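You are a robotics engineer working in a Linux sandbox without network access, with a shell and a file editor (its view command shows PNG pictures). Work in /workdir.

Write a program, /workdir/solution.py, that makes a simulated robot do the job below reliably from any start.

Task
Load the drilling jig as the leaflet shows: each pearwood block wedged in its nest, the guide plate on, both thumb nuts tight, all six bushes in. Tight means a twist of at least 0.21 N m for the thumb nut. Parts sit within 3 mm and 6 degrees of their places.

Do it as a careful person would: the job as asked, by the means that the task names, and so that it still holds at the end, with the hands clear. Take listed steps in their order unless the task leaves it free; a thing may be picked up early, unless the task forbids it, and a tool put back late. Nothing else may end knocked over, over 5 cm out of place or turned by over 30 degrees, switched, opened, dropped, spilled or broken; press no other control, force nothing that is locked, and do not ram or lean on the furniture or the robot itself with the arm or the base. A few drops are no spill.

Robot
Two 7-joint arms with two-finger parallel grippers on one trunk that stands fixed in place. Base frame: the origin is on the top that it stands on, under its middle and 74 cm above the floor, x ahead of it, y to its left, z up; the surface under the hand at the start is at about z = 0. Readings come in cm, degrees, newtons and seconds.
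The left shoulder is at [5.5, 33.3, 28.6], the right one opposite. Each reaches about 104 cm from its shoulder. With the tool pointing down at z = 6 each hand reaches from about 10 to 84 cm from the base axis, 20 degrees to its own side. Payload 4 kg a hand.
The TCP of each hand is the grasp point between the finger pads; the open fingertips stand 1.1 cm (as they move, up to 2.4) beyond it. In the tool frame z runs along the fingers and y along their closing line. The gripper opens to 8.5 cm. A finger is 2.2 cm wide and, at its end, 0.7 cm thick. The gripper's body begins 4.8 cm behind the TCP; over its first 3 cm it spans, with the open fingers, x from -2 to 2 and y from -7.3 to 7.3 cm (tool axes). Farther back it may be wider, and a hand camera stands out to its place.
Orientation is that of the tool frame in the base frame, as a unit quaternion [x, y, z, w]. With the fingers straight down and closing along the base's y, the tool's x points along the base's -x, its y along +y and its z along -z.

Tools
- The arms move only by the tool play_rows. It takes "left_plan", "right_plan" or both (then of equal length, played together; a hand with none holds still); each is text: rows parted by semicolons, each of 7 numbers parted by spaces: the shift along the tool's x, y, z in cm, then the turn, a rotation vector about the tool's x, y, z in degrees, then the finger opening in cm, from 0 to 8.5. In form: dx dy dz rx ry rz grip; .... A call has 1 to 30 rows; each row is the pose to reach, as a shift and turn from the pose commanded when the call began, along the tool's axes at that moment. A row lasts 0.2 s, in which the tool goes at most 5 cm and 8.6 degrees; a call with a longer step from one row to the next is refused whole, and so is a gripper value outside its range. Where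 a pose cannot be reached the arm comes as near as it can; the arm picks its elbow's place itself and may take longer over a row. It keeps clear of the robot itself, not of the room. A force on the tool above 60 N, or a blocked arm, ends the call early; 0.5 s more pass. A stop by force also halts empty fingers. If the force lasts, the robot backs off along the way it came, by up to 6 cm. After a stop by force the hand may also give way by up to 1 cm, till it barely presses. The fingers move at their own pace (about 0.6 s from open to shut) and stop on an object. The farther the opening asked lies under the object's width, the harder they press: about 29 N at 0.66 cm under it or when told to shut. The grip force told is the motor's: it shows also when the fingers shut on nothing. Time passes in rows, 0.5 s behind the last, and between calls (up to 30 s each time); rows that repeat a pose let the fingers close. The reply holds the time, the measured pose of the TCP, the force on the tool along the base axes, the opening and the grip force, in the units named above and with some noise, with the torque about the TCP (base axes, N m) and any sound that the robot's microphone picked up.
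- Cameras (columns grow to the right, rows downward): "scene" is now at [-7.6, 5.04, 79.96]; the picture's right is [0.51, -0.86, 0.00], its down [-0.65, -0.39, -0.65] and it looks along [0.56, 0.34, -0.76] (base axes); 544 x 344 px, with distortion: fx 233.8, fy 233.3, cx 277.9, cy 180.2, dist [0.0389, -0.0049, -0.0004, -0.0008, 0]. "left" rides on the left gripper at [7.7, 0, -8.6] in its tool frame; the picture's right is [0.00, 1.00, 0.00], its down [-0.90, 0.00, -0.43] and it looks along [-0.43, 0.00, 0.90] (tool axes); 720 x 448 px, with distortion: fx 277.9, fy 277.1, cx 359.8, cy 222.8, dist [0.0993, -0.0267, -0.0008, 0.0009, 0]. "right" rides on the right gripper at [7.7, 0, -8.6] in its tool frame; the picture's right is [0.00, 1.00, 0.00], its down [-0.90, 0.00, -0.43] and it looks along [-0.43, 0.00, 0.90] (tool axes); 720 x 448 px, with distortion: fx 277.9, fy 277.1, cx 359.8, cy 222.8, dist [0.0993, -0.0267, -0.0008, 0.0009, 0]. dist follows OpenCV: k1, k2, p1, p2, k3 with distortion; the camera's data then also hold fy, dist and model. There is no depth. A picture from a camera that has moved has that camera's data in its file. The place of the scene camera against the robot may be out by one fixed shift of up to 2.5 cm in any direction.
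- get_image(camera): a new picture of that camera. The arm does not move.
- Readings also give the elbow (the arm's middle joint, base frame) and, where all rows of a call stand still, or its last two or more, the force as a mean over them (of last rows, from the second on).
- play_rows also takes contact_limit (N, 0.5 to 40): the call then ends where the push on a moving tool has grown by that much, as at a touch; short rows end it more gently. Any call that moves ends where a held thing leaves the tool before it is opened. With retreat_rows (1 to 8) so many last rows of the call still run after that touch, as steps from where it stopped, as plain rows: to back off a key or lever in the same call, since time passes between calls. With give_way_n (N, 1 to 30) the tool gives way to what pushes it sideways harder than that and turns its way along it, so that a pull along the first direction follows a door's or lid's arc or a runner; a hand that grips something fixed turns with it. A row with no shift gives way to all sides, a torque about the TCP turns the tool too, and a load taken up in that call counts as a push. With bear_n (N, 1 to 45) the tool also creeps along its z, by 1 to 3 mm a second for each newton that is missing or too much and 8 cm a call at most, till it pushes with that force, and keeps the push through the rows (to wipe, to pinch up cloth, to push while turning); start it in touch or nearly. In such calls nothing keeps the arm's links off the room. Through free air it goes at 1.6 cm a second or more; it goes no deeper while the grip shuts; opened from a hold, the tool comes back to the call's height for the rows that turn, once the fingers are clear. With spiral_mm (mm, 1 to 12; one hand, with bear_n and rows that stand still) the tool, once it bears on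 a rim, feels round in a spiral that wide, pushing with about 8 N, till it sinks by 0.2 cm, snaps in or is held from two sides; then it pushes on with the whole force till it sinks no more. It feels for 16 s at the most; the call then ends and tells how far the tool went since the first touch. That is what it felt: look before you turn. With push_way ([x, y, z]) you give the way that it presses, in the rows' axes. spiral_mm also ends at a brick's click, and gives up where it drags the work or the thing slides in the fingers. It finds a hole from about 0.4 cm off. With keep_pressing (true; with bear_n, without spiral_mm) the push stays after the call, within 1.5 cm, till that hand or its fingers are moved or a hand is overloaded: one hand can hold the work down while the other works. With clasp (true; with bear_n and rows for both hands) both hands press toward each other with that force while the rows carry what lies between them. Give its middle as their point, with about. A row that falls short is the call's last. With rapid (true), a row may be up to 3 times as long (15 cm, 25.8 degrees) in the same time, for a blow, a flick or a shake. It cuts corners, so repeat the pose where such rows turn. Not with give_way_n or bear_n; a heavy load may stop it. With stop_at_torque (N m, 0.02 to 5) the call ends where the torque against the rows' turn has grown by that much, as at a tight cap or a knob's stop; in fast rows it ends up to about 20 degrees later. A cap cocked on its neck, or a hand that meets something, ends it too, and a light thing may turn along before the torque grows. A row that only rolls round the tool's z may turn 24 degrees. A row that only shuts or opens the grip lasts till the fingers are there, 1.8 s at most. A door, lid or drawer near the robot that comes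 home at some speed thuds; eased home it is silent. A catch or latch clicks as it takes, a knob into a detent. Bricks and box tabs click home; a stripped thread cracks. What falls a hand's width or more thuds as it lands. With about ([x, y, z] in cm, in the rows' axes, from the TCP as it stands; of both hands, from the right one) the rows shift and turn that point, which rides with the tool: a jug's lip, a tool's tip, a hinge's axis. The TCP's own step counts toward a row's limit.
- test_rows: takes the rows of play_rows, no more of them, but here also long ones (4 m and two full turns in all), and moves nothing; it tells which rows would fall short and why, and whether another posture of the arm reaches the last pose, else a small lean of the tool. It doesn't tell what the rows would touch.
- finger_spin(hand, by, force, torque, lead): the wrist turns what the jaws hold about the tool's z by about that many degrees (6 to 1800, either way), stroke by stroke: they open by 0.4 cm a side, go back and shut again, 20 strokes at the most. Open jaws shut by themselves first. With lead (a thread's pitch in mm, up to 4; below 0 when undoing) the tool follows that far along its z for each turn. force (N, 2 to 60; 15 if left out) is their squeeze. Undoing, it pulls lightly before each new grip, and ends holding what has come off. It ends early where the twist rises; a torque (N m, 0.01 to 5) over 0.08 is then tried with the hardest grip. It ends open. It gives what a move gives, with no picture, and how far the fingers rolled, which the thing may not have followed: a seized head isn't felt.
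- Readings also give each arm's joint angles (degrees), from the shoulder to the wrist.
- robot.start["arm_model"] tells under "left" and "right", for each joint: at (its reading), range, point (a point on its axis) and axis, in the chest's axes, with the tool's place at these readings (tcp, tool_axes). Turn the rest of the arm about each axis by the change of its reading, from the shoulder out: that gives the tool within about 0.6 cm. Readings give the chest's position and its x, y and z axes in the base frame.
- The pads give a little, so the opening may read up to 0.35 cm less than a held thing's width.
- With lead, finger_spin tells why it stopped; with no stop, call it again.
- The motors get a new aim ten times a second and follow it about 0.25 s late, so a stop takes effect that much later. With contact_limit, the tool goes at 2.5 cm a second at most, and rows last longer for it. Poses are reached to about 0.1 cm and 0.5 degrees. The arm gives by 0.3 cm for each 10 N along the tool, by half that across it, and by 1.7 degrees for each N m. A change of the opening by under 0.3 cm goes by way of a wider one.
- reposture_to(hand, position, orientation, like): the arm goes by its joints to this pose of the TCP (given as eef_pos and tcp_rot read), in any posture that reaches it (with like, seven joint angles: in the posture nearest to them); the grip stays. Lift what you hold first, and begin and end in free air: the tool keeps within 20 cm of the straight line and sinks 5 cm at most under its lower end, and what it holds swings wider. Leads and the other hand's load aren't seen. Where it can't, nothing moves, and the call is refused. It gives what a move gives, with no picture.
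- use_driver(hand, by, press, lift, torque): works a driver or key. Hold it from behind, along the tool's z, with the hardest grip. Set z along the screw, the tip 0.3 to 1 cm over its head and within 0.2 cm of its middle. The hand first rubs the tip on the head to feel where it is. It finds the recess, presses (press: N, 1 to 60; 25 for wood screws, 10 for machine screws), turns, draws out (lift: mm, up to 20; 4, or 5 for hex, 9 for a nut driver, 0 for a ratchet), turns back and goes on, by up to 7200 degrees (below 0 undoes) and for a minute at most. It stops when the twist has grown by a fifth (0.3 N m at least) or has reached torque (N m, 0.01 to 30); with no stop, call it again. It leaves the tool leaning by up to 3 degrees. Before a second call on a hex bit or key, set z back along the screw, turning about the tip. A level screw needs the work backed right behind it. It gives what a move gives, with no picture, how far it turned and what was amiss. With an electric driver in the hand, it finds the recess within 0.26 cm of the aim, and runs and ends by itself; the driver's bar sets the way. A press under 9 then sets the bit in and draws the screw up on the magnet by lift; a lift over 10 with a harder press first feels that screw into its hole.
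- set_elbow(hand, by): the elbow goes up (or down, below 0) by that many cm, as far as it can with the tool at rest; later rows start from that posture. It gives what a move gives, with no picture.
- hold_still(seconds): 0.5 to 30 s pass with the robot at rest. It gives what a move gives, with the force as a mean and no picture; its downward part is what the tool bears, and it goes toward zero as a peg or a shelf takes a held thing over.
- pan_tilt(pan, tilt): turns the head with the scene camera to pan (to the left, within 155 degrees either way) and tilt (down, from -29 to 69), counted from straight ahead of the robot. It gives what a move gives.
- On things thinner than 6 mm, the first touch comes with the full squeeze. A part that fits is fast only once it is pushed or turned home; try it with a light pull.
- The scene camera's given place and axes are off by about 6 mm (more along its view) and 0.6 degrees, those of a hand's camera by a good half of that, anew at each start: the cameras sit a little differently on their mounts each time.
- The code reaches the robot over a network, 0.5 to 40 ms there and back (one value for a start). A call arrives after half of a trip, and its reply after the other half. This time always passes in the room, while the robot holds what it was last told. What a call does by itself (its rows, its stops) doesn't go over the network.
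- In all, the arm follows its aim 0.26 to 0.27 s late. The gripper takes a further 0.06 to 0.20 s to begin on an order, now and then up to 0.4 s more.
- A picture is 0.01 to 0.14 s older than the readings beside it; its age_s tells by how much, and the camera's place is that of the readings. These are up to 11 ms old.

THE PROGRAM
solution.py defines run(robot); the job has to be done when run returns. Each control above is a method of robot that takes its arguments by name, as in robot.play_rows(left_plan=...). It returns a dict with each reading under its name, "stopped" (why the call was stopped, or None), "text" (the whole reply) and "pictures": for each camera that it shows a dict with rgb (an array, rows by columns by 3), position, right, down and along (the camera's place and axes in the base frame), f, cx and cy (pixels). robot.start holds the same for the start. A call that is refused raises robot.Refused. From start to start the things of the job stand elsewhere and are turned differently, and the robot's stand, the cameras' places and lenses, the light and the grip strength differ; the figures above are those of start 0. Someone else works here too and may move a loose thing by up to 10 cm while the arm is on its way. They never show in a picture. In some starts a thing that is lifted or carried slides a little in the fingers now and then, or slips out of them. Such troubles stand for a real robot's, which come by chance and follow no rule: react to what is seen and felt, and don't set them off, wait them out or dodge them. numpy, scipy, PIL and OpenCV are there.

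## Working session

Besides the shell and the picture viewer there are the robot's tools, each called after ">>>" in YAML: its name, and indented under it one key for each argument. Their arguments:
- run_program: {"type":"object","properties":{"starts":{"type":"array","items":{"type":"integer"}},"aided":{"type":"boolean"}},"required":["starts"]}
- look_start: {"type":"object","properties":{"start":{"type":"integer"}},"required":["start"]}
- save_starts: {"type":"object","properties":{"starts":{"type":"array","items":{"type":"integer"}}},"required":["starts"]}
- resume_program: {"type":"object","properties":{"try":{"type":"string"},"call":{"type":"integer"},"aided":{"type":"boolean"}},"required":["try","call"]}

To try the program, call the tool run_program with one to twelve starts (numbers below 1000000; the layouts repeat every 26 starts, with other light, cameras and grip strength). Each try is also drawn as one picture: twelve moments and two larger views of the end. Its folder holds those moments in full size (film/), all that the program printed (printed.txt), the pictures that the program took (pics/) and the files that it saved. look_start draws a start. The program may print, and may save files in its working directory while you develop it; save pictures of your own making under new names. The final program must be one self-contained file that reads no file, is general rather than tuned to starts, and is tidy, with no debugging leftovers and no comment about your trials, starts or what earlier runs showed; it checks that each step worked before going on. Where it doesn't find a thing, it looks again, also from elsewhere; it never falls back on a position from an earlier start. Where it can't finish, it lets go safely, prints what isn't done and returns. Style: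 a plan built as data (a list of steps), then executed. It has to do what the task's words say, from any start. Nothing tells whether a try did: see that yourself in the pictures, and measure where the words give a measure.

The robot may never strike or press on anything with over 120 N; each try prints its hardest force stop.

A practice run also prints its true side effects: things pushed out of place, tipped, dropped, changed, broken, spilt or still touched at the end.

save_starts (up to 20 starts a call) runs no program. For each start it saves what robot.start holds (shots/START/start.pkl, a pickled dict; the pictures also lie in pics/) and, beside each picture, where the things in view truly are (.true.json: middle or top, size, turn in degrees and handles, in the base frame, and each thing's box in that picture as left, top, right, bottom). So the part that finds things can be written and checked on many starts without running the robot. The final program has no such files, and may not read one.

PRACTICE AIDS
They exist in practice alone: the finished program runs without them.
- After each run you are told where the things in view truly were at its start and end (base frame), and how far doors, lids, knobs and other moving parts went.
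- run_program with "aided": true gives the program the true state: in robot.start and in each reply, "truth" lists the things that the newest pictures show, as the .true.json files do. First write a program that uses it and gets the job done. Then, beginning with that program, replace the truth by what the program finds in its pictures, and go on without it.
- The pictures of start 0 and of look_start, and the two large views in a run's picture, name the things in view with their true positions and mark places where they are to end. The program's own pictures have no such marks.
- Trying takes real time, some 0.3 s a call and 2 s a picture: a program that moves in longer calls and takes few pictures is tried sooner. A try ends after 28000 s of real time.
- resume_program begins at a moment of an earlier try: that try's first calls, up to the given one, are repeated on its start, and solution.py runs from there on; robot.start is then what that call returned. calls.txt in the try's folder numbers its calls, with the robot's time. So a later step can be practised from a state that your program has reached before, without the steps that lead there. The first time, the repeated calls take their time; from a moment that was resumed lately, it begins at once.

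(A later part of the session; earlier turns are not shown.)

View /workdir/runs/002_start1/pics/000_scene.png

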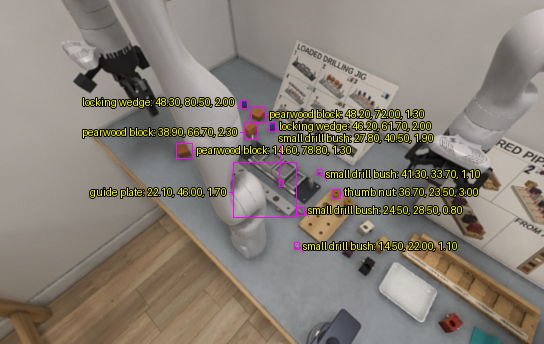

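View /workdir/runs/002_start1/pics/000_left.png

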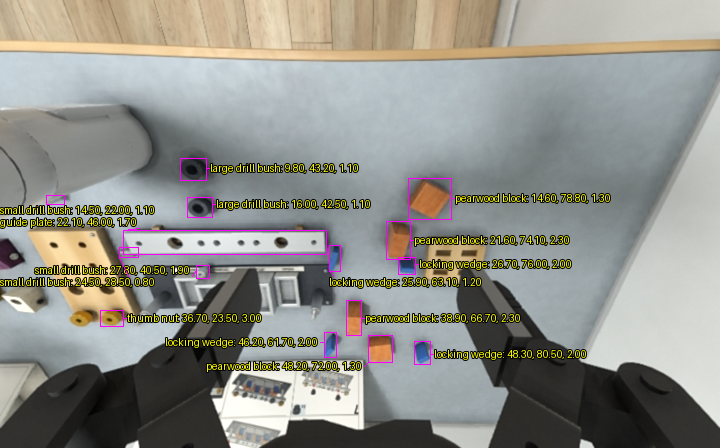

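```bash
cd /workdir; cat > tab.py <<'E'
import json,pickle,sys
for s in range(28):
    t=json.load(open(f'shots/{s}/pics/000_scene.true.json'))['things']
    st=pickle.load(open(f'shots/{s}/start.pkl','rb'))
    print('==',s,st['left_eef_pos'],st['right_eef_pos'],st['head pan, tilt'], st['chest position'])
    d={}
    for x in t: d.setdefault(x['name'],[]).append(x)
    for n,l in d.items():
        print('  ',n[:11].ljust(11),' | '.join(f"{x['centre'][0]:.1f},{x['centre'][1]:.1f},{x['centre'][2]:.1f} y{x['yaw']:.0f} t{x['tilt']}" for x in l), set(tuple(x['size']) for x in l) if s<2 or 1 else '')
E
python3 tab.py
```

```text
== 0 [7.18, 80.52, 30.55] [37.24, 5.45, 30.52] [31.0, 49.2] [0.01, -0.0, 28.57]
   pearwood bl 27.4,86.3,2.3 y-5 t90 | 42.1,68.5,1.3 y177 t0 | 38.9,98.8,1.3 y15 t0 | 20.3,76.2,2.3 y-80 t90 {(4.5, 4.5, 2.6)}
   locking wed 25.9,71.6,1.2 y90 t61 | 25.9,66.1,1.3 y-90 t60 | 36.6,75.0,2.0 y-156 t0 | 37.7,83.8,2.0 y-32 t0 {(2.4, 1.0, 4.0)}
   guide plate 22.1,56.0,1.7 y-90 t0 {(31.6, 3.8, 1.0)}
   small drill 16.3,35.4,1.1 y14 t0 | 46.9,50.2,1.1 y132 t0 | 24.9,51.2,1.1 y-13 t180 | 36.4,24.8,1.1 y59 t0 {(1.6, 1.6, 2.2)}
   large drill 41.7,49.4,1.1 y103 t0 | 46.4,54.8,1.1 y164 t0 {(3.0, 2.9, 2.2)}
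   thumb nut   26.0,34.2,2.6 y-89 t0 {(2.8, 2.8, 1.5)}
== 1 [6.24, 67.66, 34.64] [37.42, 3.91, 29.04] [43.0, 56.0] [-0.0, 0.02, 28.57]
   pearwood bl 21.6,74.1,2.3 y-9 t90 | 48.2,72.0,1.3 y9 t0 | 14.6,78.8,1.3 y152 t0 | 38.9,66.7,2.3 y-66 t90 {(4.5, 4.5, 2.6)}
   locking wed 46.2,61.7,2.0 y-36 t0 | 48.3,80.5,2.0 y-52 t0 | 25.9,63.1,1.2 y34 t90 | 26.7,76.0,2.0 y82 t0 {(2.4, 1.0, 4.0)}
   guide plate 22.1,46.0,1.7 y-90 t0 {(31.6, 3.8, 1.0)}
   small drill 41.3,33.7,1.1 y138 t0 | 27.8,40.5,1.9 y136 t0 | 24.5,28.5,0.8 y-180 t90 | 14.5,22.0,1.1 y-165 t0 {(1.6, 1.6, 2.2)}
   large drill 16.0,42.5,1.1 y-161 t0 | 9.8,43.2,1.1 y99 t0 {(3.0, 2.9, 2.2)}
   thumb nut   36.7,23.5,3.0 y-90 t0 {(2.8, 2.8, 1.5)}
== 2 [6.25, 67.65, 33.46] [37.32, 4.83, 35.15] [53.5, 54.2] [0.0, -0.0, 28.59]
   pearwood bl 9.5,68.5,2.3 y-29 t90 | 9.2,78.3,1.3 y-19 t0 | 28.8,99.0,1.3 y42 t0 | 38.2,66.9,2.3 y-69 t90 {(4.5, 4.5, 2.6)}
   locking wed 21.3,69.2,2.0 y-142 t0 | 30.9,66.6,2.0 y148 t0 | 17.5,67.8,2.0 y-108 t0 | 32.9,78.2,2.0 y-158 t0 {(2.4, 1.0, 4.0)}
   guide plate 22.1,46.0,1.7 y-90 t0 {(31.6, 3.8, 1.0)}
   small drill 13.2,57.6,1.1 y76 t0 | 21.0,27.2,1.1 y167 t0 | 11.4,44.4,1.1 y-93 t0 | 41.7,27.8,1.1 y-1 t0 {(1.6, 1.6, 2.2)}
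   large drill 40.1,58.7,1.1 y-75 t0 | 29.7,30.1,1.9 y-52 t0 {(3.0, 2.9, 2.2)}
   thumb nut   36.7,23.5,3.0 y-90 t0 {(2.8, 2.8, 1.5)}
== 3 [6.24, 67.65, 35.28] [37.58, 1.54, 30.82] [44.0, 61.1] [0.01, 0.0, 28.59]
   pearwood bl 36.2,79.2,2.3 y4 t90 | 33.2,95.4,1.3 y93 t0 | 6.3,74.2,1.3 y82 t0 | 34.5,70.9,2.3 y-38 t90 {(4.5, 4.5, 2.6)}
   locking wed 10.0,53.1,2.0 y47 t0 | 17.0,83.5,2.0 y-12 t0 | 18.6,65.1,2.0 y57 t0 | 15.1,51.5,2.0 y-64 t0 {(2.4, 1.0, 4.0)}
   guide plate 22.1,46.0,1.7 y-90 t0 {(31.6, 3.8, 1.0)}
   small drill 39.8,41.4,1.1 y-168 t0 | 25.1,27.1,1.1 y149 t0 | 41.6,19.9,1.1 y-136 t0 | 48.8,26.7,1.1 y38 t0 {(1.6, 1.6, 2.2)}
   large drill 13.5,19.9,1.1 y177 t0 | 41.3,51.0,1.1 y154 t0 {(3.0, 2.9, 2.2)}
   thumb nut   35.1,23.3,2.8 y-91 t16 {(2.8, 2.8, 1.5)}
== 4 [6.21, 67.62, 33.19] [37.46, 3.47, 29.35] [42.5, 55.0] [-0.0, -0.01, 28.58]
   pearwood bl 9.9,64.4,2.3 y-20 t90 | 39.1,87.6,1.3 y-89 t0 | 28.8,97.9,1.3 y-62 t0 | 31.2,66.8,2.3 y-34 t90 {(4.5, 4.5, 2.6)}
   locking wed 50.6,69.9,2.0 y88 t0 | 39.4,61.4,2.0 y168 t0 | 18.6,91.9,1.2 y-41 t90 | 20.5,74.5,2.0 y42 t0 {(2.4, 1.0, 4.0)}
   guide plate 22.1,46.0,1.7 y-90 t0 {(31.6, 3.8, 1.0)}
   small drill 50.1,19.6,1.1 y51 t0 | 40.2,29.6,1.1 y104 t0 | 43.3,37.4,1.1 y-48 t0 | 15.0,30.1,1.1 y-79 t0 {(1.6, 1.6, 2.2)}
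   large drill 42.4,23.6,1.1 y-118 t0 | 7.4,41.1,1.1 y-66 t0 {(3.0, 2.9, 2.2)}
   thumb nut   28.5,23.2,2.6 y-88 t0 {(2.8, 2.8, 1.5)}
== 5 [6.23, 67.62, 33.89] [37.49, 3.06, 36.5] [37.2, 58.4] [-0.01, -0.01, 28.59]
   pearwood bl 12.6,72.9,2.3 y-18 t90 | 15.0,87.5,1.3 y81 t0 | 16.1,62.8,1.3 y6 t0 | 37.6,68.4,2.3 y-78 t90 {(4.5, 4.5, 2.6)}
   locking wed 33.2,66.9,1.2 y41 t90 | 42.1,78.8,2.0 y-6 t0 | 31.7,74.9,2.0 y-163 t0 | 25.2,91.0,2.0 y-121 t0 {(2.4, 1.0, 4.0)}
   guide plate 22.1,46.0,1.7 y-90 t0 {(31.6, 3.8, 1.0)}
   small drill 7.2,15.1,1.1 y-122 t0 | 42.5,19.9,1.1 y-82 t0 | 40.2,39.1,1.1 y-103 t0 | 15.4,21.0,1.1 y0 t0 {(1.6, 1.6, 2.2)}
   large drill 12.3,47.6,1.1 y66 t0 | 44.7,27.8,1.1 y6 t0 {(3.0, 2.9, 2.2)}
   thumb nut   27.3,20.2,2.6 y-103 t0 {(2.8, 2.8, 1.5)}
== 6 [16.85, 66.26, 33.55] [37.61, 0.37, 34.7] [44.3, 53.8] [0.0, -0.02, 28.58]
   pearwood bl 20.6,73.6,2.3 y-23 t90 | 41.3,72.0,1.3 y152 t0 | 46.0,53.0,1.3 y3 t0 | 30.0,66.9,2.3 y-44 t90 {(4.5, 4.5, 2.6)}
   locking wed 47.6,43.9,2.0 y-9 t0 | 42.9,80.7,2.0 y-10 t0 | 24.5,96.0,2.0 y126 t0 | 40.8,88.8,2.0 y177 t0 {(2.4, 1.0, 4.0)}
   guide plate 22.1,45.9,1.7 y-89 t0 {(31.6, 3.8, 1.0)}
   small drill 41.0,49.4,1.1 y-74 t0 | 13.9,57.9,1.1 y-176 t0 | 35.7,27.8,1.1 y27 t0 | 27.9,27.5,1.1 y40 t0 {(1.6, 1.6, 2.2)}
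   large drill 43.0,36.6,1.1 y2 t0 | 44.1,28.7,1.1 y-41 t0 {(3.0, 2.9, 2.2)}
   thumb nut   35.3,23.2,2.8 y-94 t18 {(2.8, 2.8, 1.5)}
== 7 [20.52, 78.03, 29.47] [37.58, 2.04, 27.78] [44.3, 51.0] [-0.0, 0.0, 28.58]
   pearwood bl 23.1,73.3,2.3 y-1 t90 | 43.5,53.8,1.3 y-95 t0 | 12.9,45.5,1.3 y102 t0 | 41.7,68.8,2.3 y-94 t90 {(4.5, 4.5, 2.6)}
   locking wed 50.3,86.3,2.0 y122 t0 | 41.4,83.3,2.0 y-44 t0 | 27.1,64.0,2.0 y74 t0 | 21.5,65.6,2.0 y-109 t0 {(2.4, 1.0, 4.0)}
   guide plate 22.1,46.0,1.7 y-90 t0 {(31.6, 3.8, 1.0)}
   small drill 17.3,50.8,1.1 y-172 t0 | 42.4,44.5,1.1 y-172 t0 | 11.0,39.8,1.1 y-77 t0 | 42.4,39.2,1.1 y-48 t0 {(1.6, 1.6, 2.2)}
   large drill 17.1,22.4,1.1 y-26 t0 | 29.8,30.9,1.9 y107 t0 {(3.0, 2.9, 2.2)}
   thumb nut   29.7,20.1,2.6 y-124 t0 {(2.8, 2.8, 1.5)}
== 8 [43.85, 46.54, 27.64] [37.57, 1.94, 33.56] [56.8, 52.1] [-0.01, -0.0, 28.58]
   pearwood bl 11.4,63.7,2.3 y-21 t90 | 7.1,70.6,1.3 y50 t0 | 36.5,95.5,1.3 y-89 t0 | 24.2,68.1,2.3 y-60 t90 {(4.5, 4.5, 2.6)}
   locking wed 40.0,86.8,2.0 y1 t0 | 29.0,68.5,2.0 y77 t0 | 20.8,74.6,2.0 y-108 t0 | 44.8,57.9,2.0 y-82 t0 {(2.4, 1.0, 4.0)}
   guide plate 22.1,46.0,1.7 y-90 t0 {(31.6, 3.8, 1.0)}
   small drill 23.0,27.0,1.1 y148 t0 | 31.9,32.4,1.9 y-164 t0 | 18.3,21.5,1.1 y-30 t0 | 44.0,50.2,1.1 y106 t0 {(1.6, 1.6, 2.2)}
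   large drill 43.2,35.1,1.1 y56 t0 | 44.4,28.5,1.1 y132 t0 {(3.0, 2.9, 2.2)}
   thumb nut   31.4,23.6,2.1 y-104 t0 {(2.8, 2.8, 1.5)}
== 9 [43.87, 51.92, 32.52] [37.52, 2.77, 33.85] [55.7, 60.3] [0.01, 0.01, 28.6]
   pearwood bl 11.4,70.8,2.3 y-24 t90 | 8.7,92.1,1.3 y-47 t0 | 43.9,50.3,1.3 y166 t0 | 43.1,66.9,2.3 y-27 t90 {(4.5, 4.5, 2.6)}
   locking wed 40.3,74.8,2.0 y106 t0 | 14.9,86.2,2.0 y57 t0 | 43.9,81.4,2.0 y60 t0 | 30.0,61.6,2.8 y-104 t0 {(2.4, 1.0, 4.0)}
   guide plate 22.1,46.0,1.7 y-90 t0 {(31.6, 3.8, 1.0)}
   small drill 6.8,17.3,1.1 y99 t0 | 50.5,21.4,1.1 y-14 t0 | 41.3,41.5,1.1 y-13 t0 {(1.6, 1.6, 2.2)}
   large drill 45.8,31.1,1.1 y-162 t0 | 11.5,25.4,1.1 y97 t0 {(3.0, 2.9, 2.2)}
   thumb nut   28.3,23.3,2.6 y-69 t0 | 36.8,18.4,3.0 y-83 t0 {(2.8, 2.8, 1.5)}
== 10 [16.81, 66.25, 31.32] [37.62, 0.65, 36.13] [33.6, 44.9] [-0.0, 0.01, 28.59]
   pearwood bl 9.0,63.4,2.3 y6 t90 | 7.7,85.1,1.3 y135 t0 | 46.5,81.1,1.3 y-146 t0 | 40.0,71.4,2.3 y-80 t90 {(4.5, 4.5, 2.6)}
   locking wed 42.1,92.0,2.0 y-48 t0 | 22.3,65.1,2.0 y74 t0 | 16.6,68.0,2.0 y25 t0 | 26.0,92.1,2.0 y9 t0 {(2.4, 1.0, 4.0)}
   guide plate 22.1,46.0,1.7 y-90 t0 {(31.6, 3.8, 1.0)}
   small drill 26.7,46.1,1.1 y109 t0 | 17.0,32.0,1.1 y-17 t0 | 40.3,29.1,1.1 y-6 t0 | 42.9,19.5,1.1 y-133 t0 {(1.6, 1.6, 2.2)}
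   large drill 30.1,32.4,1.9 y-176 t0 | 45.5,29.4,1.1 y-172 t0 {(3.0, 2.9, 2.2)}
   thumb nut   36.7,23.5,3.0 y-90 t0 {(2.8, 2.8, 1.5)}
== 11 [40.89, 59.78, 31.33] [37.62, 0.28, 27.12] [59.6, 50.6] [-0.01, 0.02, 28.59]
   pearwood bl 22.0,78.3,2.3 y12 t90 | 36.5,84.2,1.3 y-65 t0 | 43.1,61.2,1.3 y153 t0 | 43.1,76.5,2.3 y-27 t90 {(4.5, 4.5, 2.6)}
   locking wed 9.1,90.6,2.0 y159 t0 | 25.9,57.6,1.3 y90 t60 | 18.6,91.1,2.0 y42 t0 | 43.2,93.5,2.0 y-59 t0 {(2.4, 1.0, 4.0)}
   guide plate 22.1,56.0,1.7 y-90 t0 {(31.6, 3.8, 1.0)}
   small drill 26.5,41.2,1.1 y-93 t0 | 44.6,43.5,1.1 y67 t0 | 42.8,67.3,1.1 y36 t0 | 38.3,53.8,1.1 y-78 t0 {(1.6, 1.6, 2.2)}
   large drill 36.8,41.3,1.9 y-170 t0 | 13.1,22.3,1.1 y14 t0 {(3.0, 2.9, 2.2)}
   thumb nut   36.8,33.5,3.0 y-107 t0 {(2.8, 2.8, 1.5)}
== 12 [6.25, 67.67, 35.91] [37.29, 5.14, 35.11] [41.5, 48.4] [0.0, -0.01, 28.59]
   pearwood bl 18.2,75.1,2.3 y-43 t90 | 11.2,83.2,1.3 y-76 t0 | 10.7,65.0,1.3 y-33 t0 | 40.5,66.0,2.3 y-21 t90 {(4.5, 4.5, 2.6)}
   locking wed 45.5,59.6,2.0 y-41 t0 | 32.3,83.6,2.0 y150 t0 | 23.5,68.1,2.0 y-14 t0 {(2.4, 1.0, 4.0)}
   guide plate 22.1,46.0,1.7 y-90 t0 {(31.6, 3.8, 1.0)}
   small drill 46.0,48.4,1.1 y154 t0 | 46.7,28.9,1.1 y-73 t0 | 16.5,31.0,1.1 y-82 t0 | 50.8,19.3,1.1 y173 t0 {(1.6, 1.6, 2.2)}
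   large drill 34.6,28.2,1.3 y-4 t69 | 15.6,44.0,1.1 y-27 t0 {(3.0, 2.9, 2.2)}
   thumb nut   34.9,23.6,2.6 y-87 t0 | 36.7,18.5,3.0 y-90 t0 {(2.8, 2.8, 1.5)}
== 13 [37.35, 46.31, 32.55] [37.16, 5.78, 31.17] [48.2, 63.9] [0.01, 0.0, 28.6]
   pearwood bl 15.4,73.7,2.3 y20 t90 | 40.1,72.3,1.3 y-8 t0 | 45.1,86.1,1.3 y73 t0 | 41.1,66.3,2.3 y-67 t90 {(4.5, 4.5, 2.6)}
   locking wed 9.5,81.0,2.0 y-155 t0 | 37.1,92.5,2.0 y12 t0 | 43.0,59.1,2.0 y145 t0 {(2.4, 1.0, 4.0)}
   guide plate 22.1,46.0,1.7 y-90 t0 {(31.6, 3.8, 1.0)}
   small drill 26.7,28.3,0.8 y180 t90 | 40.2,30.2,1.1 y-164 t0 | 46.7,18.6,1.1 y-8 t0 | 41.1,19.3,1.1 y-58 t0 {(1.6, 1.6, 2.2)}
   large drill 4.9,18.6,1.1 y-16 t0 | 15.9,33.6,1.1 y146 t0 {(3.0, 2.9, 2.2)}
   thumb nut   36.7,23.5,3.0 y-90 t0 | 31.7,18.3,2.2 y-81 t24 {(2.8, 2.8, 1.5)}
== 14 [20.63, 78.11, 27.76] [37.37, 4.48, 32.75] [40.2, 47.4] [0.0, 0.03, 28.59]
   pearwood bl 23.1,74.0,2.3 y-27 t90 | 42.0,73.3,1.3 y31 t0 | 35.4,92.4,1.3 y93 t0 | 38.9,67.0,2.3 y-73 t90 {(4.5, 4.5, 2.6)}
   locking wed 28.5,67.0,1.2 y100 t90 | 11.3,71.1,2.0 y118 t0 | 25.2,67.5,2.0 y-23 t0 | 33.4,58.1,2.8 y177 t0 {(2.4, 1.0, 4.0)}
   guide plate 22.1,46.0,1.7 y-90 t0 {(31.6, 3.8, 1.0)}
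   small drill 42.1,48.5,1.1 y-131 t0 | 41.5,19.5,1.1 y-132 t0 | 39.5,13.1,0.8 y-5 t90 | 42.4,34.0,1.1 y139 t0 {(1.6, 1.6, 2.2)}
   large drill 44.9,39.3,1.1 y109 t0 | 10.2,41.3,1.1 y-129 t0 {(3.0, 2.9, 2.2)}
   thumb nut   24.3,21.6,2.6 y-121 t0 {(2.8, 2.8, 1.5)}
== 15 [40.71, 47.69, 28.42] [37.61, 0.95, 37.68] [63.9, 53.3] [-0.01, 0.01, 28.6]
   pearwood bl 35.6,84.1,2.3 y29 t90 | 41.8,58.8,1.3 y101 t0 | 14.0,98.6,1.3 y78 t0 | 22.3,74.0,2.3 y-39 t90 {(4.5, 4.5, 2.6)}
   locking wed 5.6,63.7,2.0 y101 t0 | 11.2,83.4,2.0 y-116 t0 | 32.3,63.2,2.8 y-31 t0 | 30.1,67.1,2.8 y121 t0 {(2.4, 1.0, 4.0)}
   guide plate 22.1,51.0,1.7 y-90 t0 {(31.6, 3.8, 1.0)}
   small drill 14.4,17.8,1.1 y-123 t0 | 26.4,47.0,1.1 y45 t0 | 24.9,18.5,0.8 y-1 t90 | 40.2,45.3,1.1 y70 t0 {(1.6, 1.6, 2.2)}
   large drill 31.1,38.5,1.9 y153 t0 | 42.9,39.6,1.1 y-76 t0 {(3.0, 2.9, 2.2)}
   thumb nut   36.7,28.5,3.0 y-90 t0 {(2.8, 2.8, 1.5)}
== 16 [6.49, 80.12, 30.2] [37.58, 1.71, 27.74] [55.7, 54.5] [0.0, -0.0, 28.56]
   pearwood bl 10.5,82.8,2.3 y26 t90 | 41.5,67.1,1.3 y-32 t0 | 9.7,50.1,1.3 y47 t0 | 33.0,81.5,2.3 y-27 t90 {(4.5, 4.5, 2.6)}
   locking wed 20.6,78.6,2.0 y123 t0 | 12.4,70.2,2.0 y47 t0 | 18.6,83.1,2.0 y-68 t0 {(2.4, 1.0, 4.0)}
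   guide plate 22.1,56.0,1.7 y-90 t0 {(31.6, 3.8, 1.0)}
   small drill 51.4,22.0,1.1 y24 t0 | 15.6,26.3,1.1 y99 t0 | 27.9,43.8,1.9 y131 t0 | 41.1,53.1,1.1 y47 t0 {(1.6, 1.6, 2.2)}
   large drill 46.2,35.7,1.1 y-43 t0 | 12.9,40.1,1.1 y63 t0 {(3.0, 2.9, 2.2)}
   thumb nut   28.7,30.2,2.6 y-94 t0 | 36.7,27.0,2.8 y-91 t17 {(2.8, 2.8, 1.5)}
== 17 [16.83, 66.26, 31.09] [37.44, 3.6, 31.02] [31.1, 55.3] [-0.03, -0.0, 28.57]
   pearwood bl 22.3,67.9,2.3 y25 t90 | 14.3,41.8,1.3 y149 t0 | 39.4,73.4,1.3 y83 t0 | 33.2,67.6,2.3 y-66 t90 {(4.5, 4.5, 2.6)}
   locking wed 26.1,48.5,2.0 y-88 t0 | 12.1,71.2,2.0 y-3 t0 | 41.2,66.4,2.0 y-96 t0 | 16.4,65.5,2.0 y-31 t0 {(2.4, 1.0, 4.0)}
   guide plate 22.1,46.0,1.7 y-90 t0 {(31.6, 3.8, 1.0)}
   small drill 16.1,32.7,1.1 y-147 t0 | 28.1,28.6,1.1 y167 t0 | 43.6,40.5,1.1 y82 t0 | 44.8,26.6,1.1 y172 t0 {(1.6, 1.6, 2.2)}
   large drill 16.3,23.3,1.1 y50 t0 | 37.1,34.4,1.9 y125 t0 {(3.0, 2.9, 2.2)}
   thumb nut   36.7,23.5,3.0 y-90 t0 {(2.8, 2.8, 1.5)}
== 18 [16.79, 66.26, 34.57] [37.42, 3.94, 30.68] [60.6, 62.3] [-0.01, -0.0, 28.57]
   pearwood bl 16.2,68.3,2.3 y-12 t90 | 45.3,60.2,1.3 y-7 t0 | 14.7,47.2,1.3 y9 t0 | 32.7,70.9,2.3 y-23 t90 {(4.5, 4.5, 2.6)}
   locking wed 19.6,96.6,2.0 y42 t0 | 41.8,67.5,2.0 y31 t0 | 35.2,78.3,2.0 y147 t0 | 11.8,75.5,2.0 y-173 t0 {(2.4, 1.0, 4.0)}
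   guide plate 22.2,46.2,1.7 y-88 t0 {(31.6, 3.8, 1.0)}
   small drill 17.5,26.8,0.8 y72 t90 | 47.1,28.0,1.1 y-15 t0 | 40.9,48.2,1.1 y-124 t0 | 41.2,28.1,1.1 y55 t0 {(1.6, 1.6, 2.2)}
   large drill 45.2,43.5,1.1 y-133 t0 | 43.1,18.8,1.1 y11 t0 {(3.0, 2.9, 2.2)}
   thumb nut   36.7,23.5,3.0 y-90 t0 {(2.8, 2.8, 1.5)}
== 19 [17.08, 66.22, 30.51] [37.36, 4.4, 30.09] [48.1, 60.6] [0.01, 0.01, 28.59]
   pearwood bl 13.0,62.1,2.3 y10 t90 | 47.7,76.1,1.3 y-9 t0 | 15.8,69.6,1.3 y56 t0 | 43.0,58.6,2.3 y-34 t90 {(4.5, 4.5, 2.6)}
   locking wed 36.2,72.6,2.0 y97 t0 | 36.5,89.3,2.0 y-78 t0 | 31.3,66.2,0.5 y155 t90 | 41.4,73.9,2.0 y134 t0 {(2.4, 1.0, 4.0)}
   guide plate 22.1,46.0,1.7 y-90 t0 {(31.6, 3.8, 1.0)}
   small drill 32.0,33.7,1.9 y108 t0 | 10.5,47.2,1.1 y-86 t0 | 49.4,15.0,1.1 y112 t0 | 22.0,13.9,0.8 y179 t90 {(1.6, 1.6, 2.2)}
   large drill 44.0,30.2,1.1 y-70 t0 | 16.7,21.3,1.1 y158 t0 {(3.0, 2.9, 2.2)}
   thumb nut   31.5,18.8,2.3 y-97 t42 {(2.8, 2.8, 1.5)}
== 20 [40.2, 54.94, 36.35] [37.49, 3.25, 25.06] [45.1, 45.6] [-0.01, -0.01, 28.57]
   pearwood bl 16.9,79.2,2.3 y-34 t90 | 43.9,63.9,1.3 y19 t0 | 24.3,75.0,2.3 y-35 t90 {(4.5, 4.5, 2.6)}
   locking wed 41.1,85.9,2.0 y-84 t0 | 46.2,71.5,2.0 y-60 t0 | 17.1,86.9,2.0 y66 t0 | 39.1,70.9,2.0 y116 t0 {(2.4, 1.0, 4.0)}
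   guide plate 22.1,51.0,1.7 y-90 t0 {(31.6, 3.8, 1.0)}
   small drill 40.7,56.4,1.1 y-141 t0 | 25.3,20.2,1.1 y-123 t0 | 40.7,45.2,1.1 y-71 t0 | 31.1,36.5,1.9 y160 t0 {(1.6, 1.6, 2.2)}
   large drill 48.6,27.9,1.1 y80 t0 | 42.7,30.3,1.1 y-142 t0 {(3.0, 2.9, 2.2)}
   thumb nut   27.3,27.9,2.6 y-95 t0 | 36.5,27.1,2.8 y-84 t17 {(2.8, 2.8, 1.5)}
== 21 [6.28, 67.7, 35.16] [37.05, 6.41, 27.18] [56.3, 56.8] [-0.0, -0.01, 28.58]
   pearwood bl 11.7,71.0,2.3 y15 t90 | 45.4,53.2,1.3 y104 t0 | 13.3,56.1,1.3 y112 t0 | 33.1,69.2,2.3 y-74 t90 {(4.5, 4.5, 2.6)}
   locking wed 16.8,83.9,1.2 y-84 t90 | 19.3,67.9,2.0 y87 t0 | 39.7,65.7,2.0 y-59 t0 | 41.4,71.7,2.0 y174 t0 {(2.4, 1.0, 4.0)}
   guide plate 22.1,46.0,1.7 y-90 t0 {(31.6, 3.8, 1.0)}
   small drill 32.9,33.8,1.9 y148 t0 | 45.2,21.9,1.1 y-51 t0 | 41.9,28.8,1.1 y67 t0 | 14.8,46.8,1.1 y160 t0 {(1.6, 1.6, 2.2)}
   large drill 15.9,29.9,1.1 y113 t0 | 4.6,19.3,1.1 y176 t0 {(3.0, 2.9, 2.2)}
   thumb nut   28.7,22.7,2.6 y-90 t0 {(2.8, 2.8, 1.5)}
== 22 [6.24, 67.63, 35.61] [37.5, 3.09, 34.41] [50.2, 53.4] [0.0, 0.0, 28.58]
   pearwood bl 23.2,72.8,2.3 y20 t90 | 39.6,66.7,1.3 y-87 t0 | 4.9,48.2,1.3 y-93 t0 | 31.8,69.8,2.3 y-49 t90 {(4.5, 4.5, 2.6)}
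   locking wed 35.6,81.0,2.0 y62 t0 | 13.0,78.6,2.0 y-177 t0 | 7.1,68.9,2.0 y47 t0 | 15.0,85.2,2.0 y-28 t0 {(2.4, 1.0, 4.0)}
   guide plate 22.1,46.0,1.7 y-90 t0 {(31.6, 3.8, 1.0)}
   small drill 6.5,23.1,1.1 y143 t0 | 15.9,36.5,1.1 y56 t0 | 14.1,28.7,1.1 y162 t0 | 25.3,14.7,1.1 y33 t0 {(1.6, 1.6, 2.2)}
   large drill 16.4,49.0,1.1 y-11 t0 | 42.2,39.5,1.1 y121 t0 {(3.0, 2.9, 2.2)}
   thumb nut   36.7,23.5,3.0 y-90 t0 {(2.8, 2.8, 1.5)}
== 23 [48.32, 50.0, 28.82] [45.16, 8.57, 31.46] [46.2, 58.6] [0.0, -0.0, 28.58]
   pearwood bl 10.7,62.2,2.3 y5 t90 | 41.8,48.7,1.3 y32 t0 | 37.6,74.7,1.3 y-13 t0 | 29.5,72.3,2.3 y-28 t90 {(4.5, 4.5, 2.6)}
   locking wed 42.6,62.7,2.0 y-141 t0 | 43.1,77.9,2.0 y138 t0 | 30.9,93.9,2.0 y-130 t0 | 27.8,76.9,2.0 y166 t0 {(2.4, 1.0, 4.0)}
   guide plate 22.1,46.0,1.7 y-90 t0 {(31.6, 3.8, 1.0)}
   small drill 17.9,16.9,1.1 y-175 t0 | 41.4,39.1,1.1 y84 t0 | 45.3,28.1,1.1 y-64 t0 | 17.0,30.5,1.1 y47 t0 {(1.6, 1.6, 2.2)}
   large drill 45.7,23.2,1.1 y-166 t0 | 41.2,33.5,1.1 y163 t0 {(3.0, 2.9, 2.2)}
   thumb nut   25.4,21.1,2.6 y-111 t0 {(2.8, 2.8, 1.5)}
== 24 [16.76, 66.23, 31.51] [37.54, 2.56, 29.06] [37.8, 55.8] [0.0, 0.0, 28.58]
   pearwood bl 35.5,74.2,2.3 y-27 t90 | 5.5,62.1,1.3 y-72 t0 | 17.7,89.0,1.3 y-152 t0 | 16.5,67.0,2.3 y-49 t90 {(4.5, 4.5, 2.6)}
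   locking wed 43.8,80.1,2.0 y-121 t0 | 5.7,80.9,2.0 y100 t0 | 34.6,69.3,2.0 y162 t0 | 6.6,47.8,2.0 y146 t0 {(2.4, 1.0, 4.0)}
   guide plate 22.1,46.0,1.7 y-90 t0 {(31.6, 3.8, 1.0)}
   small drill 38.5,35.6,0.8 y92 t90 | 41.5,35.4,1.1 y-158 t0 | 41.8,23.1,1.1 y-58 t0 | 54.7,14.5,1.1 y96 t0 {(1.6, 1.6, 2.2)}
   large drill 14.4,20.3,1.1 y-28 t0 | 51.5,20.0,1.1 y-17 t0 {(3.0, 2.9, 2.2)}
   thumb nut   23.6,23.0,2.6 y-102 t0 {(2.8, 2.8, 1.5)}
== 25 [6.22, 67.63, 34.02] [37.55, 2.52, 25.04] [51.6, 55.4] [0.02, -0.0, 28.57]
   pearwood bl 13.1,72.4,2.3 y-34 t90 | 14.2,42.1,1.3 y99 t0 | 9.1,81.6,1.3 y-2 t0 | 23.7,67.4,2.3 y-22 t90 {(4.5, 4.5, 2.6)}
   locking wed 12.2,61.3,2.0 y-29 t0 | 16.0,54.2,2.0 y102 t0 | 42.3,87.4,2.0 y-46 t0 | 28.8,61.6,2.8 y-44 t0 {(2.4, 1.0, 4.0)}
   guide plate 22.5,46.1,1.7 y-91 t0 {(31.6, 3.8, 1.0)}
   small drill 44.6,11.8,1.1 y81 t0 | 10.4,25.8,1.1 y-136 t0 | 18.5,9.0,1.1 y-155 t0 | 35.6,32.4,1.9 y-2 t0 {(1.6, 1.6, 2.2)}
   large drill 41.4,18.8,1.1 y90 t0 | 9.5,19.4,1.1 y-48 t0 {(3.0, 2.9, 2.2)}
   thumb nut   36.7,23.5,3.0 y-90 t0 {(2.8, 2.8, 1.5)}
== 26 [16.84, 66.25, 32.51] [37.28, 5.02, 32.3] [51.6, 56.3] [-0.01, 0.0, 28.58]
   pearwood bl 27.4,86.3,2.3 y-5 t90 | 42.1,68.5,1.3 y177 t0 | 38.9,98.8,1.3 y15 t0 | 20.3,76.2,2.3 y-80 t90 {(4.5, 4.5, 2.6)}
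   locking wed 25.9,71.6,1.2 y90 t61 | 25.9,66.1,1.3 y-90 t60 | 36.6,75.0,2.0 y-156 t0 {(2.4, 1.0, 4.0)}
   guide plate 22.1,56.0,1.7 y-90 t0 {(31.6, 3.8, 1.0)}
   small drill 16.3,35.4,1.1 y14 t0 | 46.9,50.2,1.1 y132 t0 | 24.9,51.2,1.1 y-13 t180 | 36.4,24.8,1.1 y59 t0 {(1.6, 1.6, 2.2)}
   large drill 41.7,49.4,1.1 y103 t0 | 46.4,54.8,1.1 y164 t0 {(3.0, 2.9, 2.2)}
   thumb nut   26.0,34.2,2.6 y-89 t0 | 26.2,29.0,2.6 y-60 t0 {(2.8, 2.8, 1.5)}
== 27 [6.24, 67.66, 31.65] [37.35, 4.38, 25.05] [47.8, 49.7] [0.0, -0.0, 28.58]
   pearwood bl 21.6,74.1,2.3 y-9 t90 | 48.2,72.0,1.3 y9 t0 | 14.6,78.8,1.3 y152 t0 | 38.9,66.7,2.3 y-66 t90 {(4.5, 4.5, 2.6)}
   locking wed 46.2,61.7,2.0 y-36 t0 | 48.3,80.5,2.0 y-52 t0 | 25.9,63.1,1.2 y34 t90 | 26.7,76.0,2.0 y82 t0 {(2.4, 1.0, 4.0)}
   guide plate 22.1,46.0,1.7 y-90 t0 {(31.6, 3.8, 1.0)}
   small drill 41.3,33.7,1.1 y138 t0 | 27.8,40.5,1.9 y136 t0 | 24.5,28.5,0.8 y-180 t90 | 14.5,22.0,1.1 y-165 t0 {(1.6, 1.6, 2.2)}
   large drill 16.0,42.5,1.1 y-161 t0 | 9.8,43.2,1.1 y99 t0 {(3.0, 2.9, 2.2)}
   thumb nut   36.7,23.5,3.0 y-90 t0 {(2.8, 2.8, 1.5)}
```

```bash
cd /workdir; mkdir -p v; python3 -c "
import cv2,numpy as np
ims=[cv2.imread(f'shots/{s}/pics/000_left.png') for s in (8,9,11,13)]
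cv2.imwrite('v/a.png',np.vstack([np.hstack(ims[:2]),np.hstack(ims[2:])]))
ims=[cv2.imread(f'shots/{s}/pics/000_scene.png') for s in (8,9,11,13,15,20,23,7,14)]
cv2.imwrite('v/b.png',np.vstack([np.hstack(ims[:3]),np.hstack(ims[3:6]),np.hstack(ims[6:])]))
"
```

```text
(no output)
```

View /workdir/v/a.png

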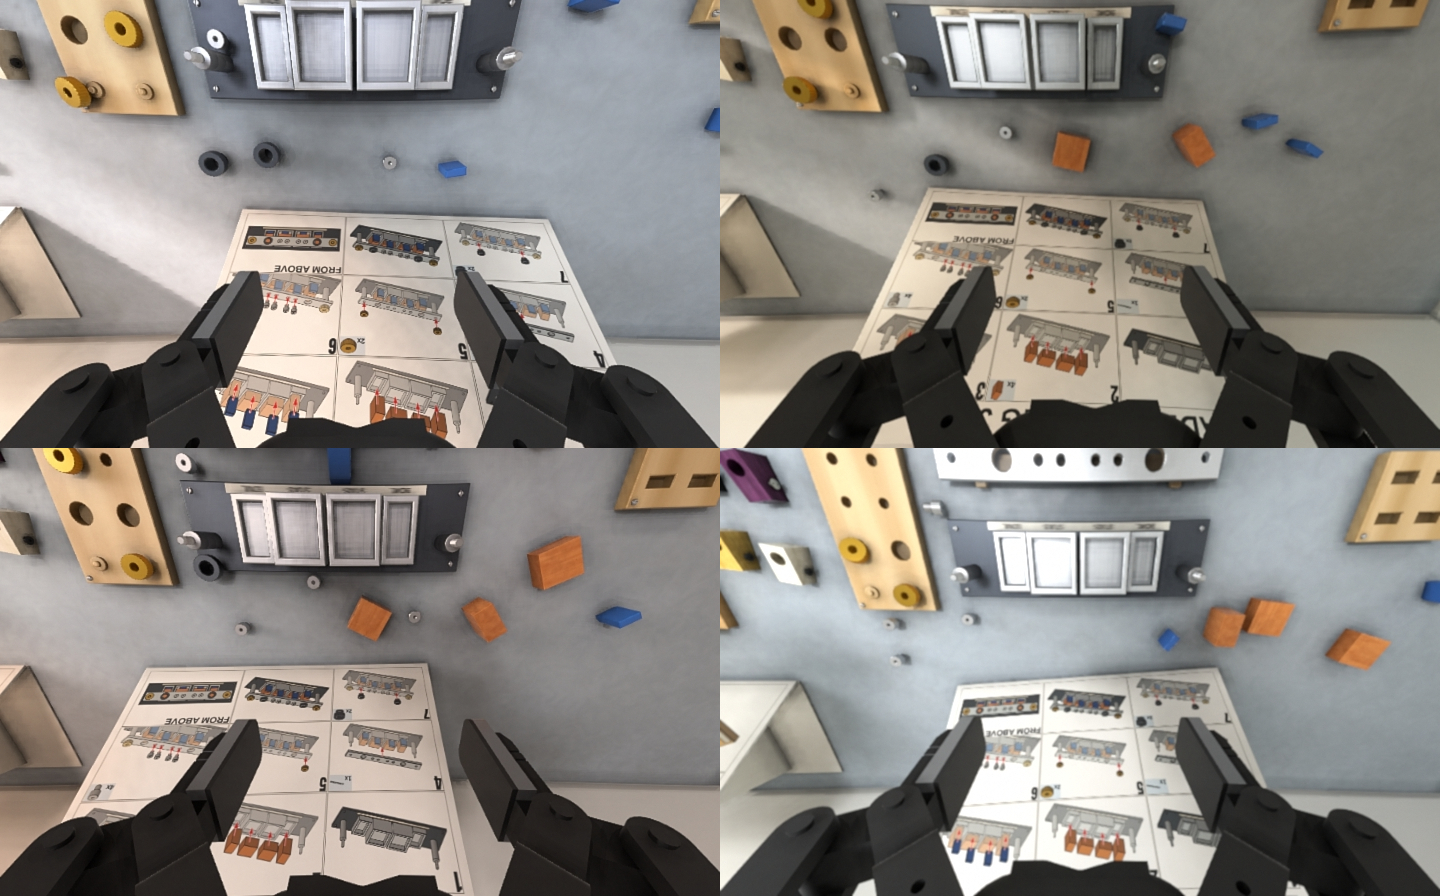

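View /workdir/v/b.png

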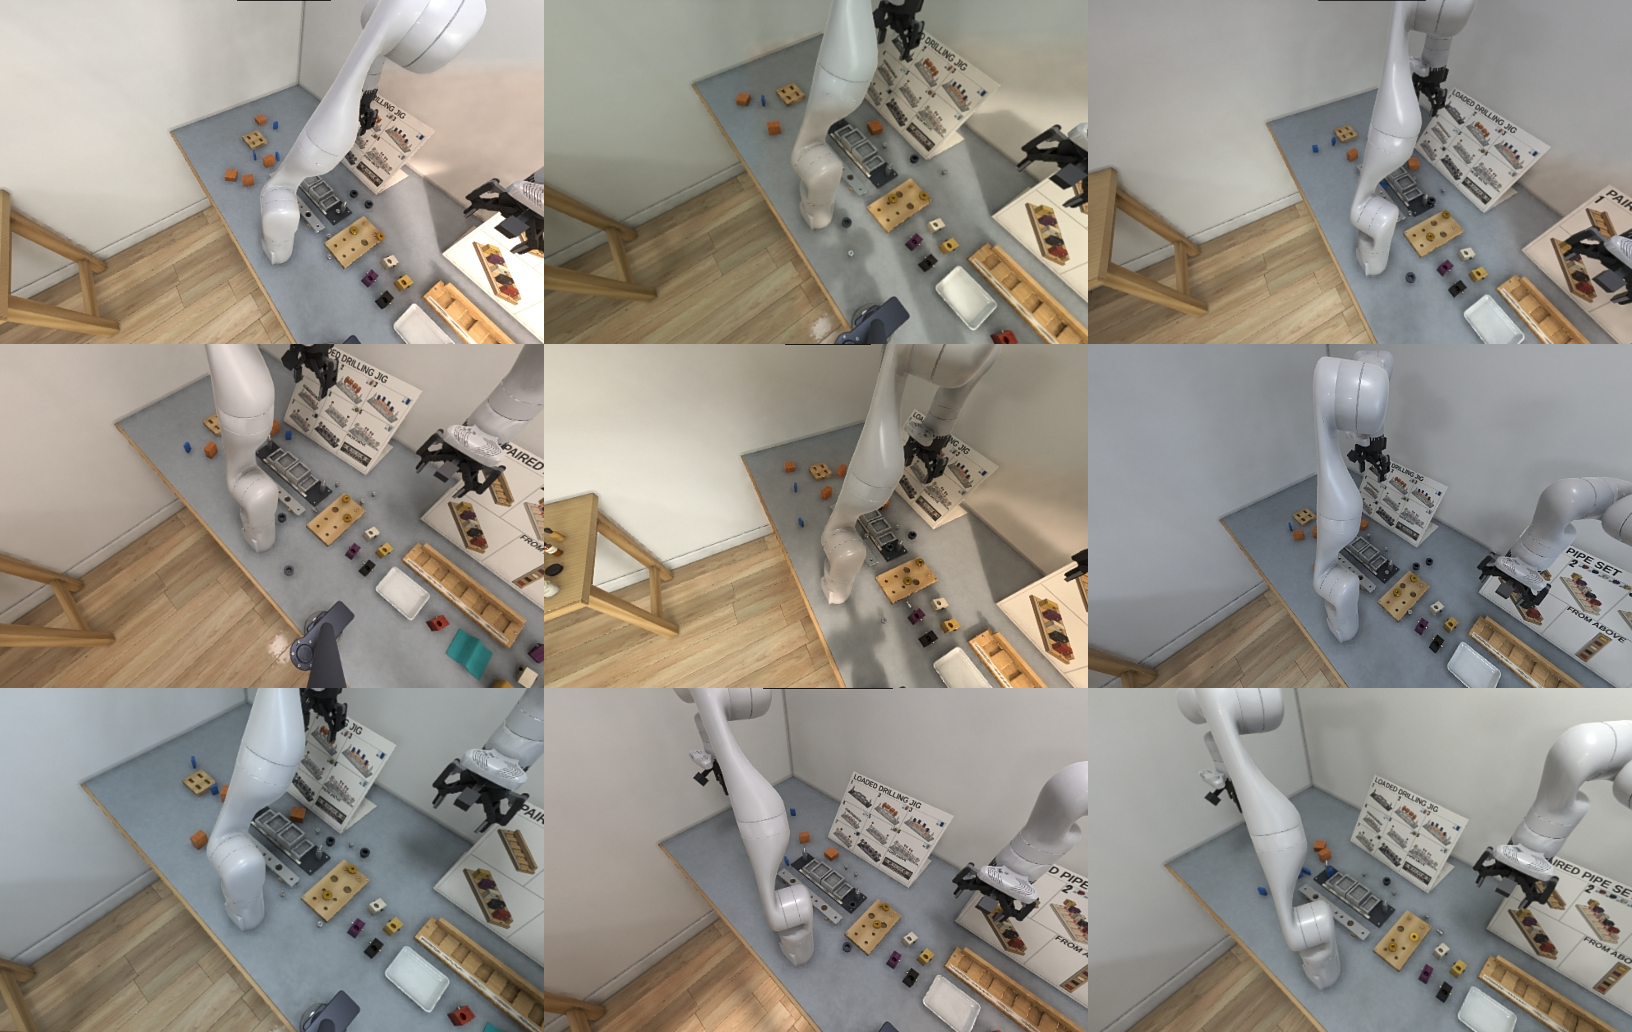

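```bash
cd /workdir; cat > base.py <<'E'
import numpy as np, cv2, pickle
from scipy.spatial.transform import Rotation as Rot
def down(yaw=0., lean=0., roll=0.):
    """tool down; yaw about z; lean>0 swings the fingers toward the camera's side"""
    R0=np.diag([-1.,1,-1])
    return Rot.from_euler('z',yaw,degrees=True).as_matrix()@R0@Rot.from_euler('y',lean,degrees=True).as_matrix()@Rot.from_euler('x',roll,degrees=True).as_matrix()
CAM=np.array([7.7,0,-8.6])
class Arm:
    def __init__(s,robot,side):
        s.r=robot;s.side=side;s.take(robot.start,True);s.grip=8.5
    def take(s,rep,sync=False):
        s.rep=rep
        s.p=np.array(rep[s.side+'_eef_pos']);s.R=Rot.from_quat(rep[s.side+'_tcp_rot']).as_matrix()
        if sync: s.cp,s.cR=s.p.copy(),s.R.copy()
    def go(s,p=None,R=None,grip=None,step=4.5,hold=0,**kw):
        p=s.cp if p is None else np.array(p,float);R=s.cR if R is None else R
        if grip is not None:s.grip=grip
        p0,R0=s.cp,s.cR
        rv=Rot.from_matrix(R0.T@R).as_rotvec()
        n=max(1,int(np.ceil(max(np.linalg.norm(p-p0)/step,np.degrees(np.linalg.norm(rv))/8.2))))
        way=[(p0+(p-p0)*i/n,R0@Rot.from_rotvec(rv*i/n).as_matrix()) for i in range(1,n+1)]+[(p,R)]*hold
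        for i in range(0,len(way),30):
            part=way[i:i+30]
            rows=';'.join(' '.join('%.3f'%v for v in [*(s.cR.T@(q-s.cp)),*Rot.from_matrix(s.cR.T@Q).as_rotvec(degrees=True),s.grip]) for q,Q in part)
            rep=s.r.play_rows(**{s.side+'_plan':rows},**kw)
            s.cp,s.cR=part[-1]
            s.take(rep,bool(rep['stopped']))
            if rep['stopped']: print('STOP',rep['stopped']);break
        return rep
    def look(s):
        rep=s.r.get_image(camera=s.side);return rep
E
cat > ex1.py <<'E'
def run(robot):
    L=Arm(robot,'left');out=[]
    def shot(n,p,R):
        rep=L.go(p,R,hold=1)
        print(n,np.round(L.p-L.cp,2),rep['left_joint angles'],list(rep['pictures']))
        if not out: print(rep['text'])
        rep=L.look()
        if not out: print(rep['text'], rep.keys())
        out.append((n,rep))
    L.go([L.p[0],L.p[1],36])
    shot('leaf',[46,50,32],down(0,-28))
    shot('leaf2',[48,57,28],down(0,-28))
    shot('leaf3',[48,43,28],down(0,-28))
    shot('leaf4',[46,57,19],down(0,-28))
    shot('leaf5',[46,43,19],down(0,-28))
    L.go([36,46,20],down(0,0))
    shot('jig',[36,46,12],down(0,0))
    shot('jig2',[37,52,8],down(0,0))
    shot('jig3',[37,40,8],down(0,0))
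    shot('jig4',[33,55,12],down(-90,0))
    shot('jig5',[33,42,12],down(-90,0))
    shot('plate',[27,52,10],down(0,0))
    shot('board',[36,24,12],down(0,0))
    shot('blk',[30,70,12],down(0,0))
    shot('blk2',[30,84,12],down(0,0))
    pickle.dump(out,open('out.pkl','wb'))
E
cat base.py ex1.py > solution.py
```

```text
(no output)
```

>>> run_program:
  starts: [8]
  aided: true

```text
start 8: the program ran to its end; ended at 28 s after 30 calls; force stops 0; side effects: none; picture: runs/004_start8/film.png
truly, at the start (base frame, cm): pearwood block middle [11.4, 63.7, 2.3], turned -21.0 degrees; locking wedge middle [40.0, 86.8, 2.0], turned 1.0 degrees; pearwood block middle [7.1, 70.6, 1.3], turned 50.0 degrees; locking wedge middle [29.0, 68.5, 2.0], turned 77.0 degrees; pearwood block middle [36.5, 95.5, 1.3], turned -89.0 degrees; locking wedge middle [20.8, 74.6, 2.0], turned -108.0 degrees; pearwood block middle [24.2, 68.1, 2.3], turned -60.0 degrees; locking wedge middle [44.8, 57.9, 2.0], turned -82.0 degrees; guide plate middle [22.1, 46.0, 1.7], turned -90.0 degrees; small drill bush middle [23.0, 27.0, 1.1], turned 148.0 degrees; small drill bush middle [31.9, 32.4, 1.9], turned -164.0 degrees; small drill bush middle [18.3, 21.5, 1.1], turned -30.0 degrees; small drill bush middle [44.0, 50.2, 1.1], turned 106.0 degrees; large drill bush middle [43.2, 35.1, 1.1], turned 56.0 degrees; large drill bush middle [44.4, 28.5, 1.1], turned 132.0 degrees; thumb nut middle [31.4, 23.6, 2.1], turned -104.0 degrees
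truly, at the end (base frame, cm): pearwood block middle [11.4, 63.7, 2.3], turned -21.0 degrees; locking wedge middle [40.0, 86.8, 2.0], turned 1.0 degrees; pearwood block middle [7.1, 70.6, 1.3], turned 50.0 degrees; locking wedge middle [29.0, 68.5, 2.0], turned 77.0 degrees; pearwood block middle [36.5, 95.5, 1.3], turned -89.0 degrees; locking wedge middle [20.8, 74.6, 2.0], turned -108.0 degrees; pearwood block middle [24.2, 68.1, 2.3], turned -60.0 degrees; locking wedge middle [44.8, 57.9, 2.0], turned -82.0 degrees; guide plate middle [22.1, 46.0, 1.7], turned -90.0 degrees; small drill bush middle [23.0, 27.0, 1.1], turned 148.0 degrees; small drill bush middle [31.9, 32.4, 1.9], turned -164.0 degrees; small drill bush middle [18.3, 21.5, 1.1], turned -30.0 degrees; small drill bush middle [44.0, 50.2, 1.1], turned 106.0 degrees; large drill bush middle [43.2, 35.1, 1.1], turned 56.0 degrees; large drill bush middle [44.4, 28.5, 1.1], turned 132.0 degrees; thumb nut middle [31.4, 23.6, 2.1], turned -104.0 degrees
leaf [-0.1   0.   -0.07] [35.4, 0.8, 71.8, 110.9, -22.9, 48.1, -131.5] []
clock: 2.5
left_eef_pos: [45.9, 50.0, 31.93]
left_tcp_rot: [0.0, 0.971, -0.001, 0.241]
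left_contact_force: [0.0, -0.4, 0.2]
left_wrist_torque: [-0.02, -0.01, -0.02]
left_opening: 8.51
left_gripper_force: 0.2
left_joint angles: [35.4, 0.8, 71.8, 110.9, -22.9, 48.1, -131.5]
left_elbow: [7.33, 33.19, 70.82]
right_eef_pos: [37.57, 1.95, 33.57]
right_tcp_rot: [0.0, 1.0, 0.001, 0.001]
right_contact_force: [-0.6, -0.1, -0.1]
right_wrist_torque: [0.03, 0.03, -0.01]
right_opening: 8.54
right_gripper_force: 0.1
right_joint angles: [50.8, 21.9, 4.8, 73.8, -1.8, 84.3, 133.8]
right_elbow: [16.32, -21.23, 67.58]
left joints allow a turn about the tool's z of: [300.0, -80.0]
chest position: [-0.01, -0.0, 28.58]
chest axes: [[1.0, 0.0001, 0.0], [-0.0001, 1.0, 0.0], [0.0, 0.0, 1.0]]
head pan, tilt: [56.8, 52.1]
taken dict_keys(['stopped', 'text', 'taken', 'truth', 'pictures'])
leaf2 [-0.07 -0.03 -0.19] [7.6, 18.1, 63.4, 107.3, -47.9, 55.7, -102.6] []
leaf3 [ 0.1  -0.15  0.17] [45.0, 2.3, 68.5, 117.8, -21.3, 37.2, -142.7] []
leaf4 [-0.13  0.16  0.14] [-7.1, 22.0, 48.1, 118.4, -60.1, 44.4, -85.2] []
leaf5 [ 0.08 -0.06  0.09] [18.9, 11.0, 47.0, 130.8, -53.3, 24.9, -108.2] []
jig [0.07 0.09 0.09] [19.5, 27.6, 58.3, 125.1, -33.6, 44.9, -119.0] []
jig2 [ 0.13  0.18 -0.02] [3.6, 35.8, 50.3, 121.0, -41.4, 42.5, -106.1] []
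jig3 [0.14 0.07 0.11] [25.4, 31.8, 52.4, 129.2, -42.2, 38.1, -121.8] []
jig4 [-0.11  0.01  0.11] [-15.7, 22.9, 31.1, 121.3, -18.2, 40.2, -31.0] []
jig5 [ 0.12 -0.07  0.3 ] [7.3, 16.0, 31.4, 131.7, -14.2, 35.4, -55.1] []
plate [-0.01  0.03 -0.01] [-1.6, 24.5, 53.3, 134.2, -34.5, 35.8, -98.5] []
board [ 0.21 -0.28 -0.12] [61.0, 26.8, 59.1, 127.4, -34.1, 43.5, -158.6] []
blk [-0.1   0.25  0.16] [-24.7, 38.1, 50.4, 104.0, -35.3, 55.3, -89.5] []
blk2 [0.01 0.14 0.19] [-41.2, 50.4, 47.0, 76.9, -37.2, 68.6, -88.8] []
```

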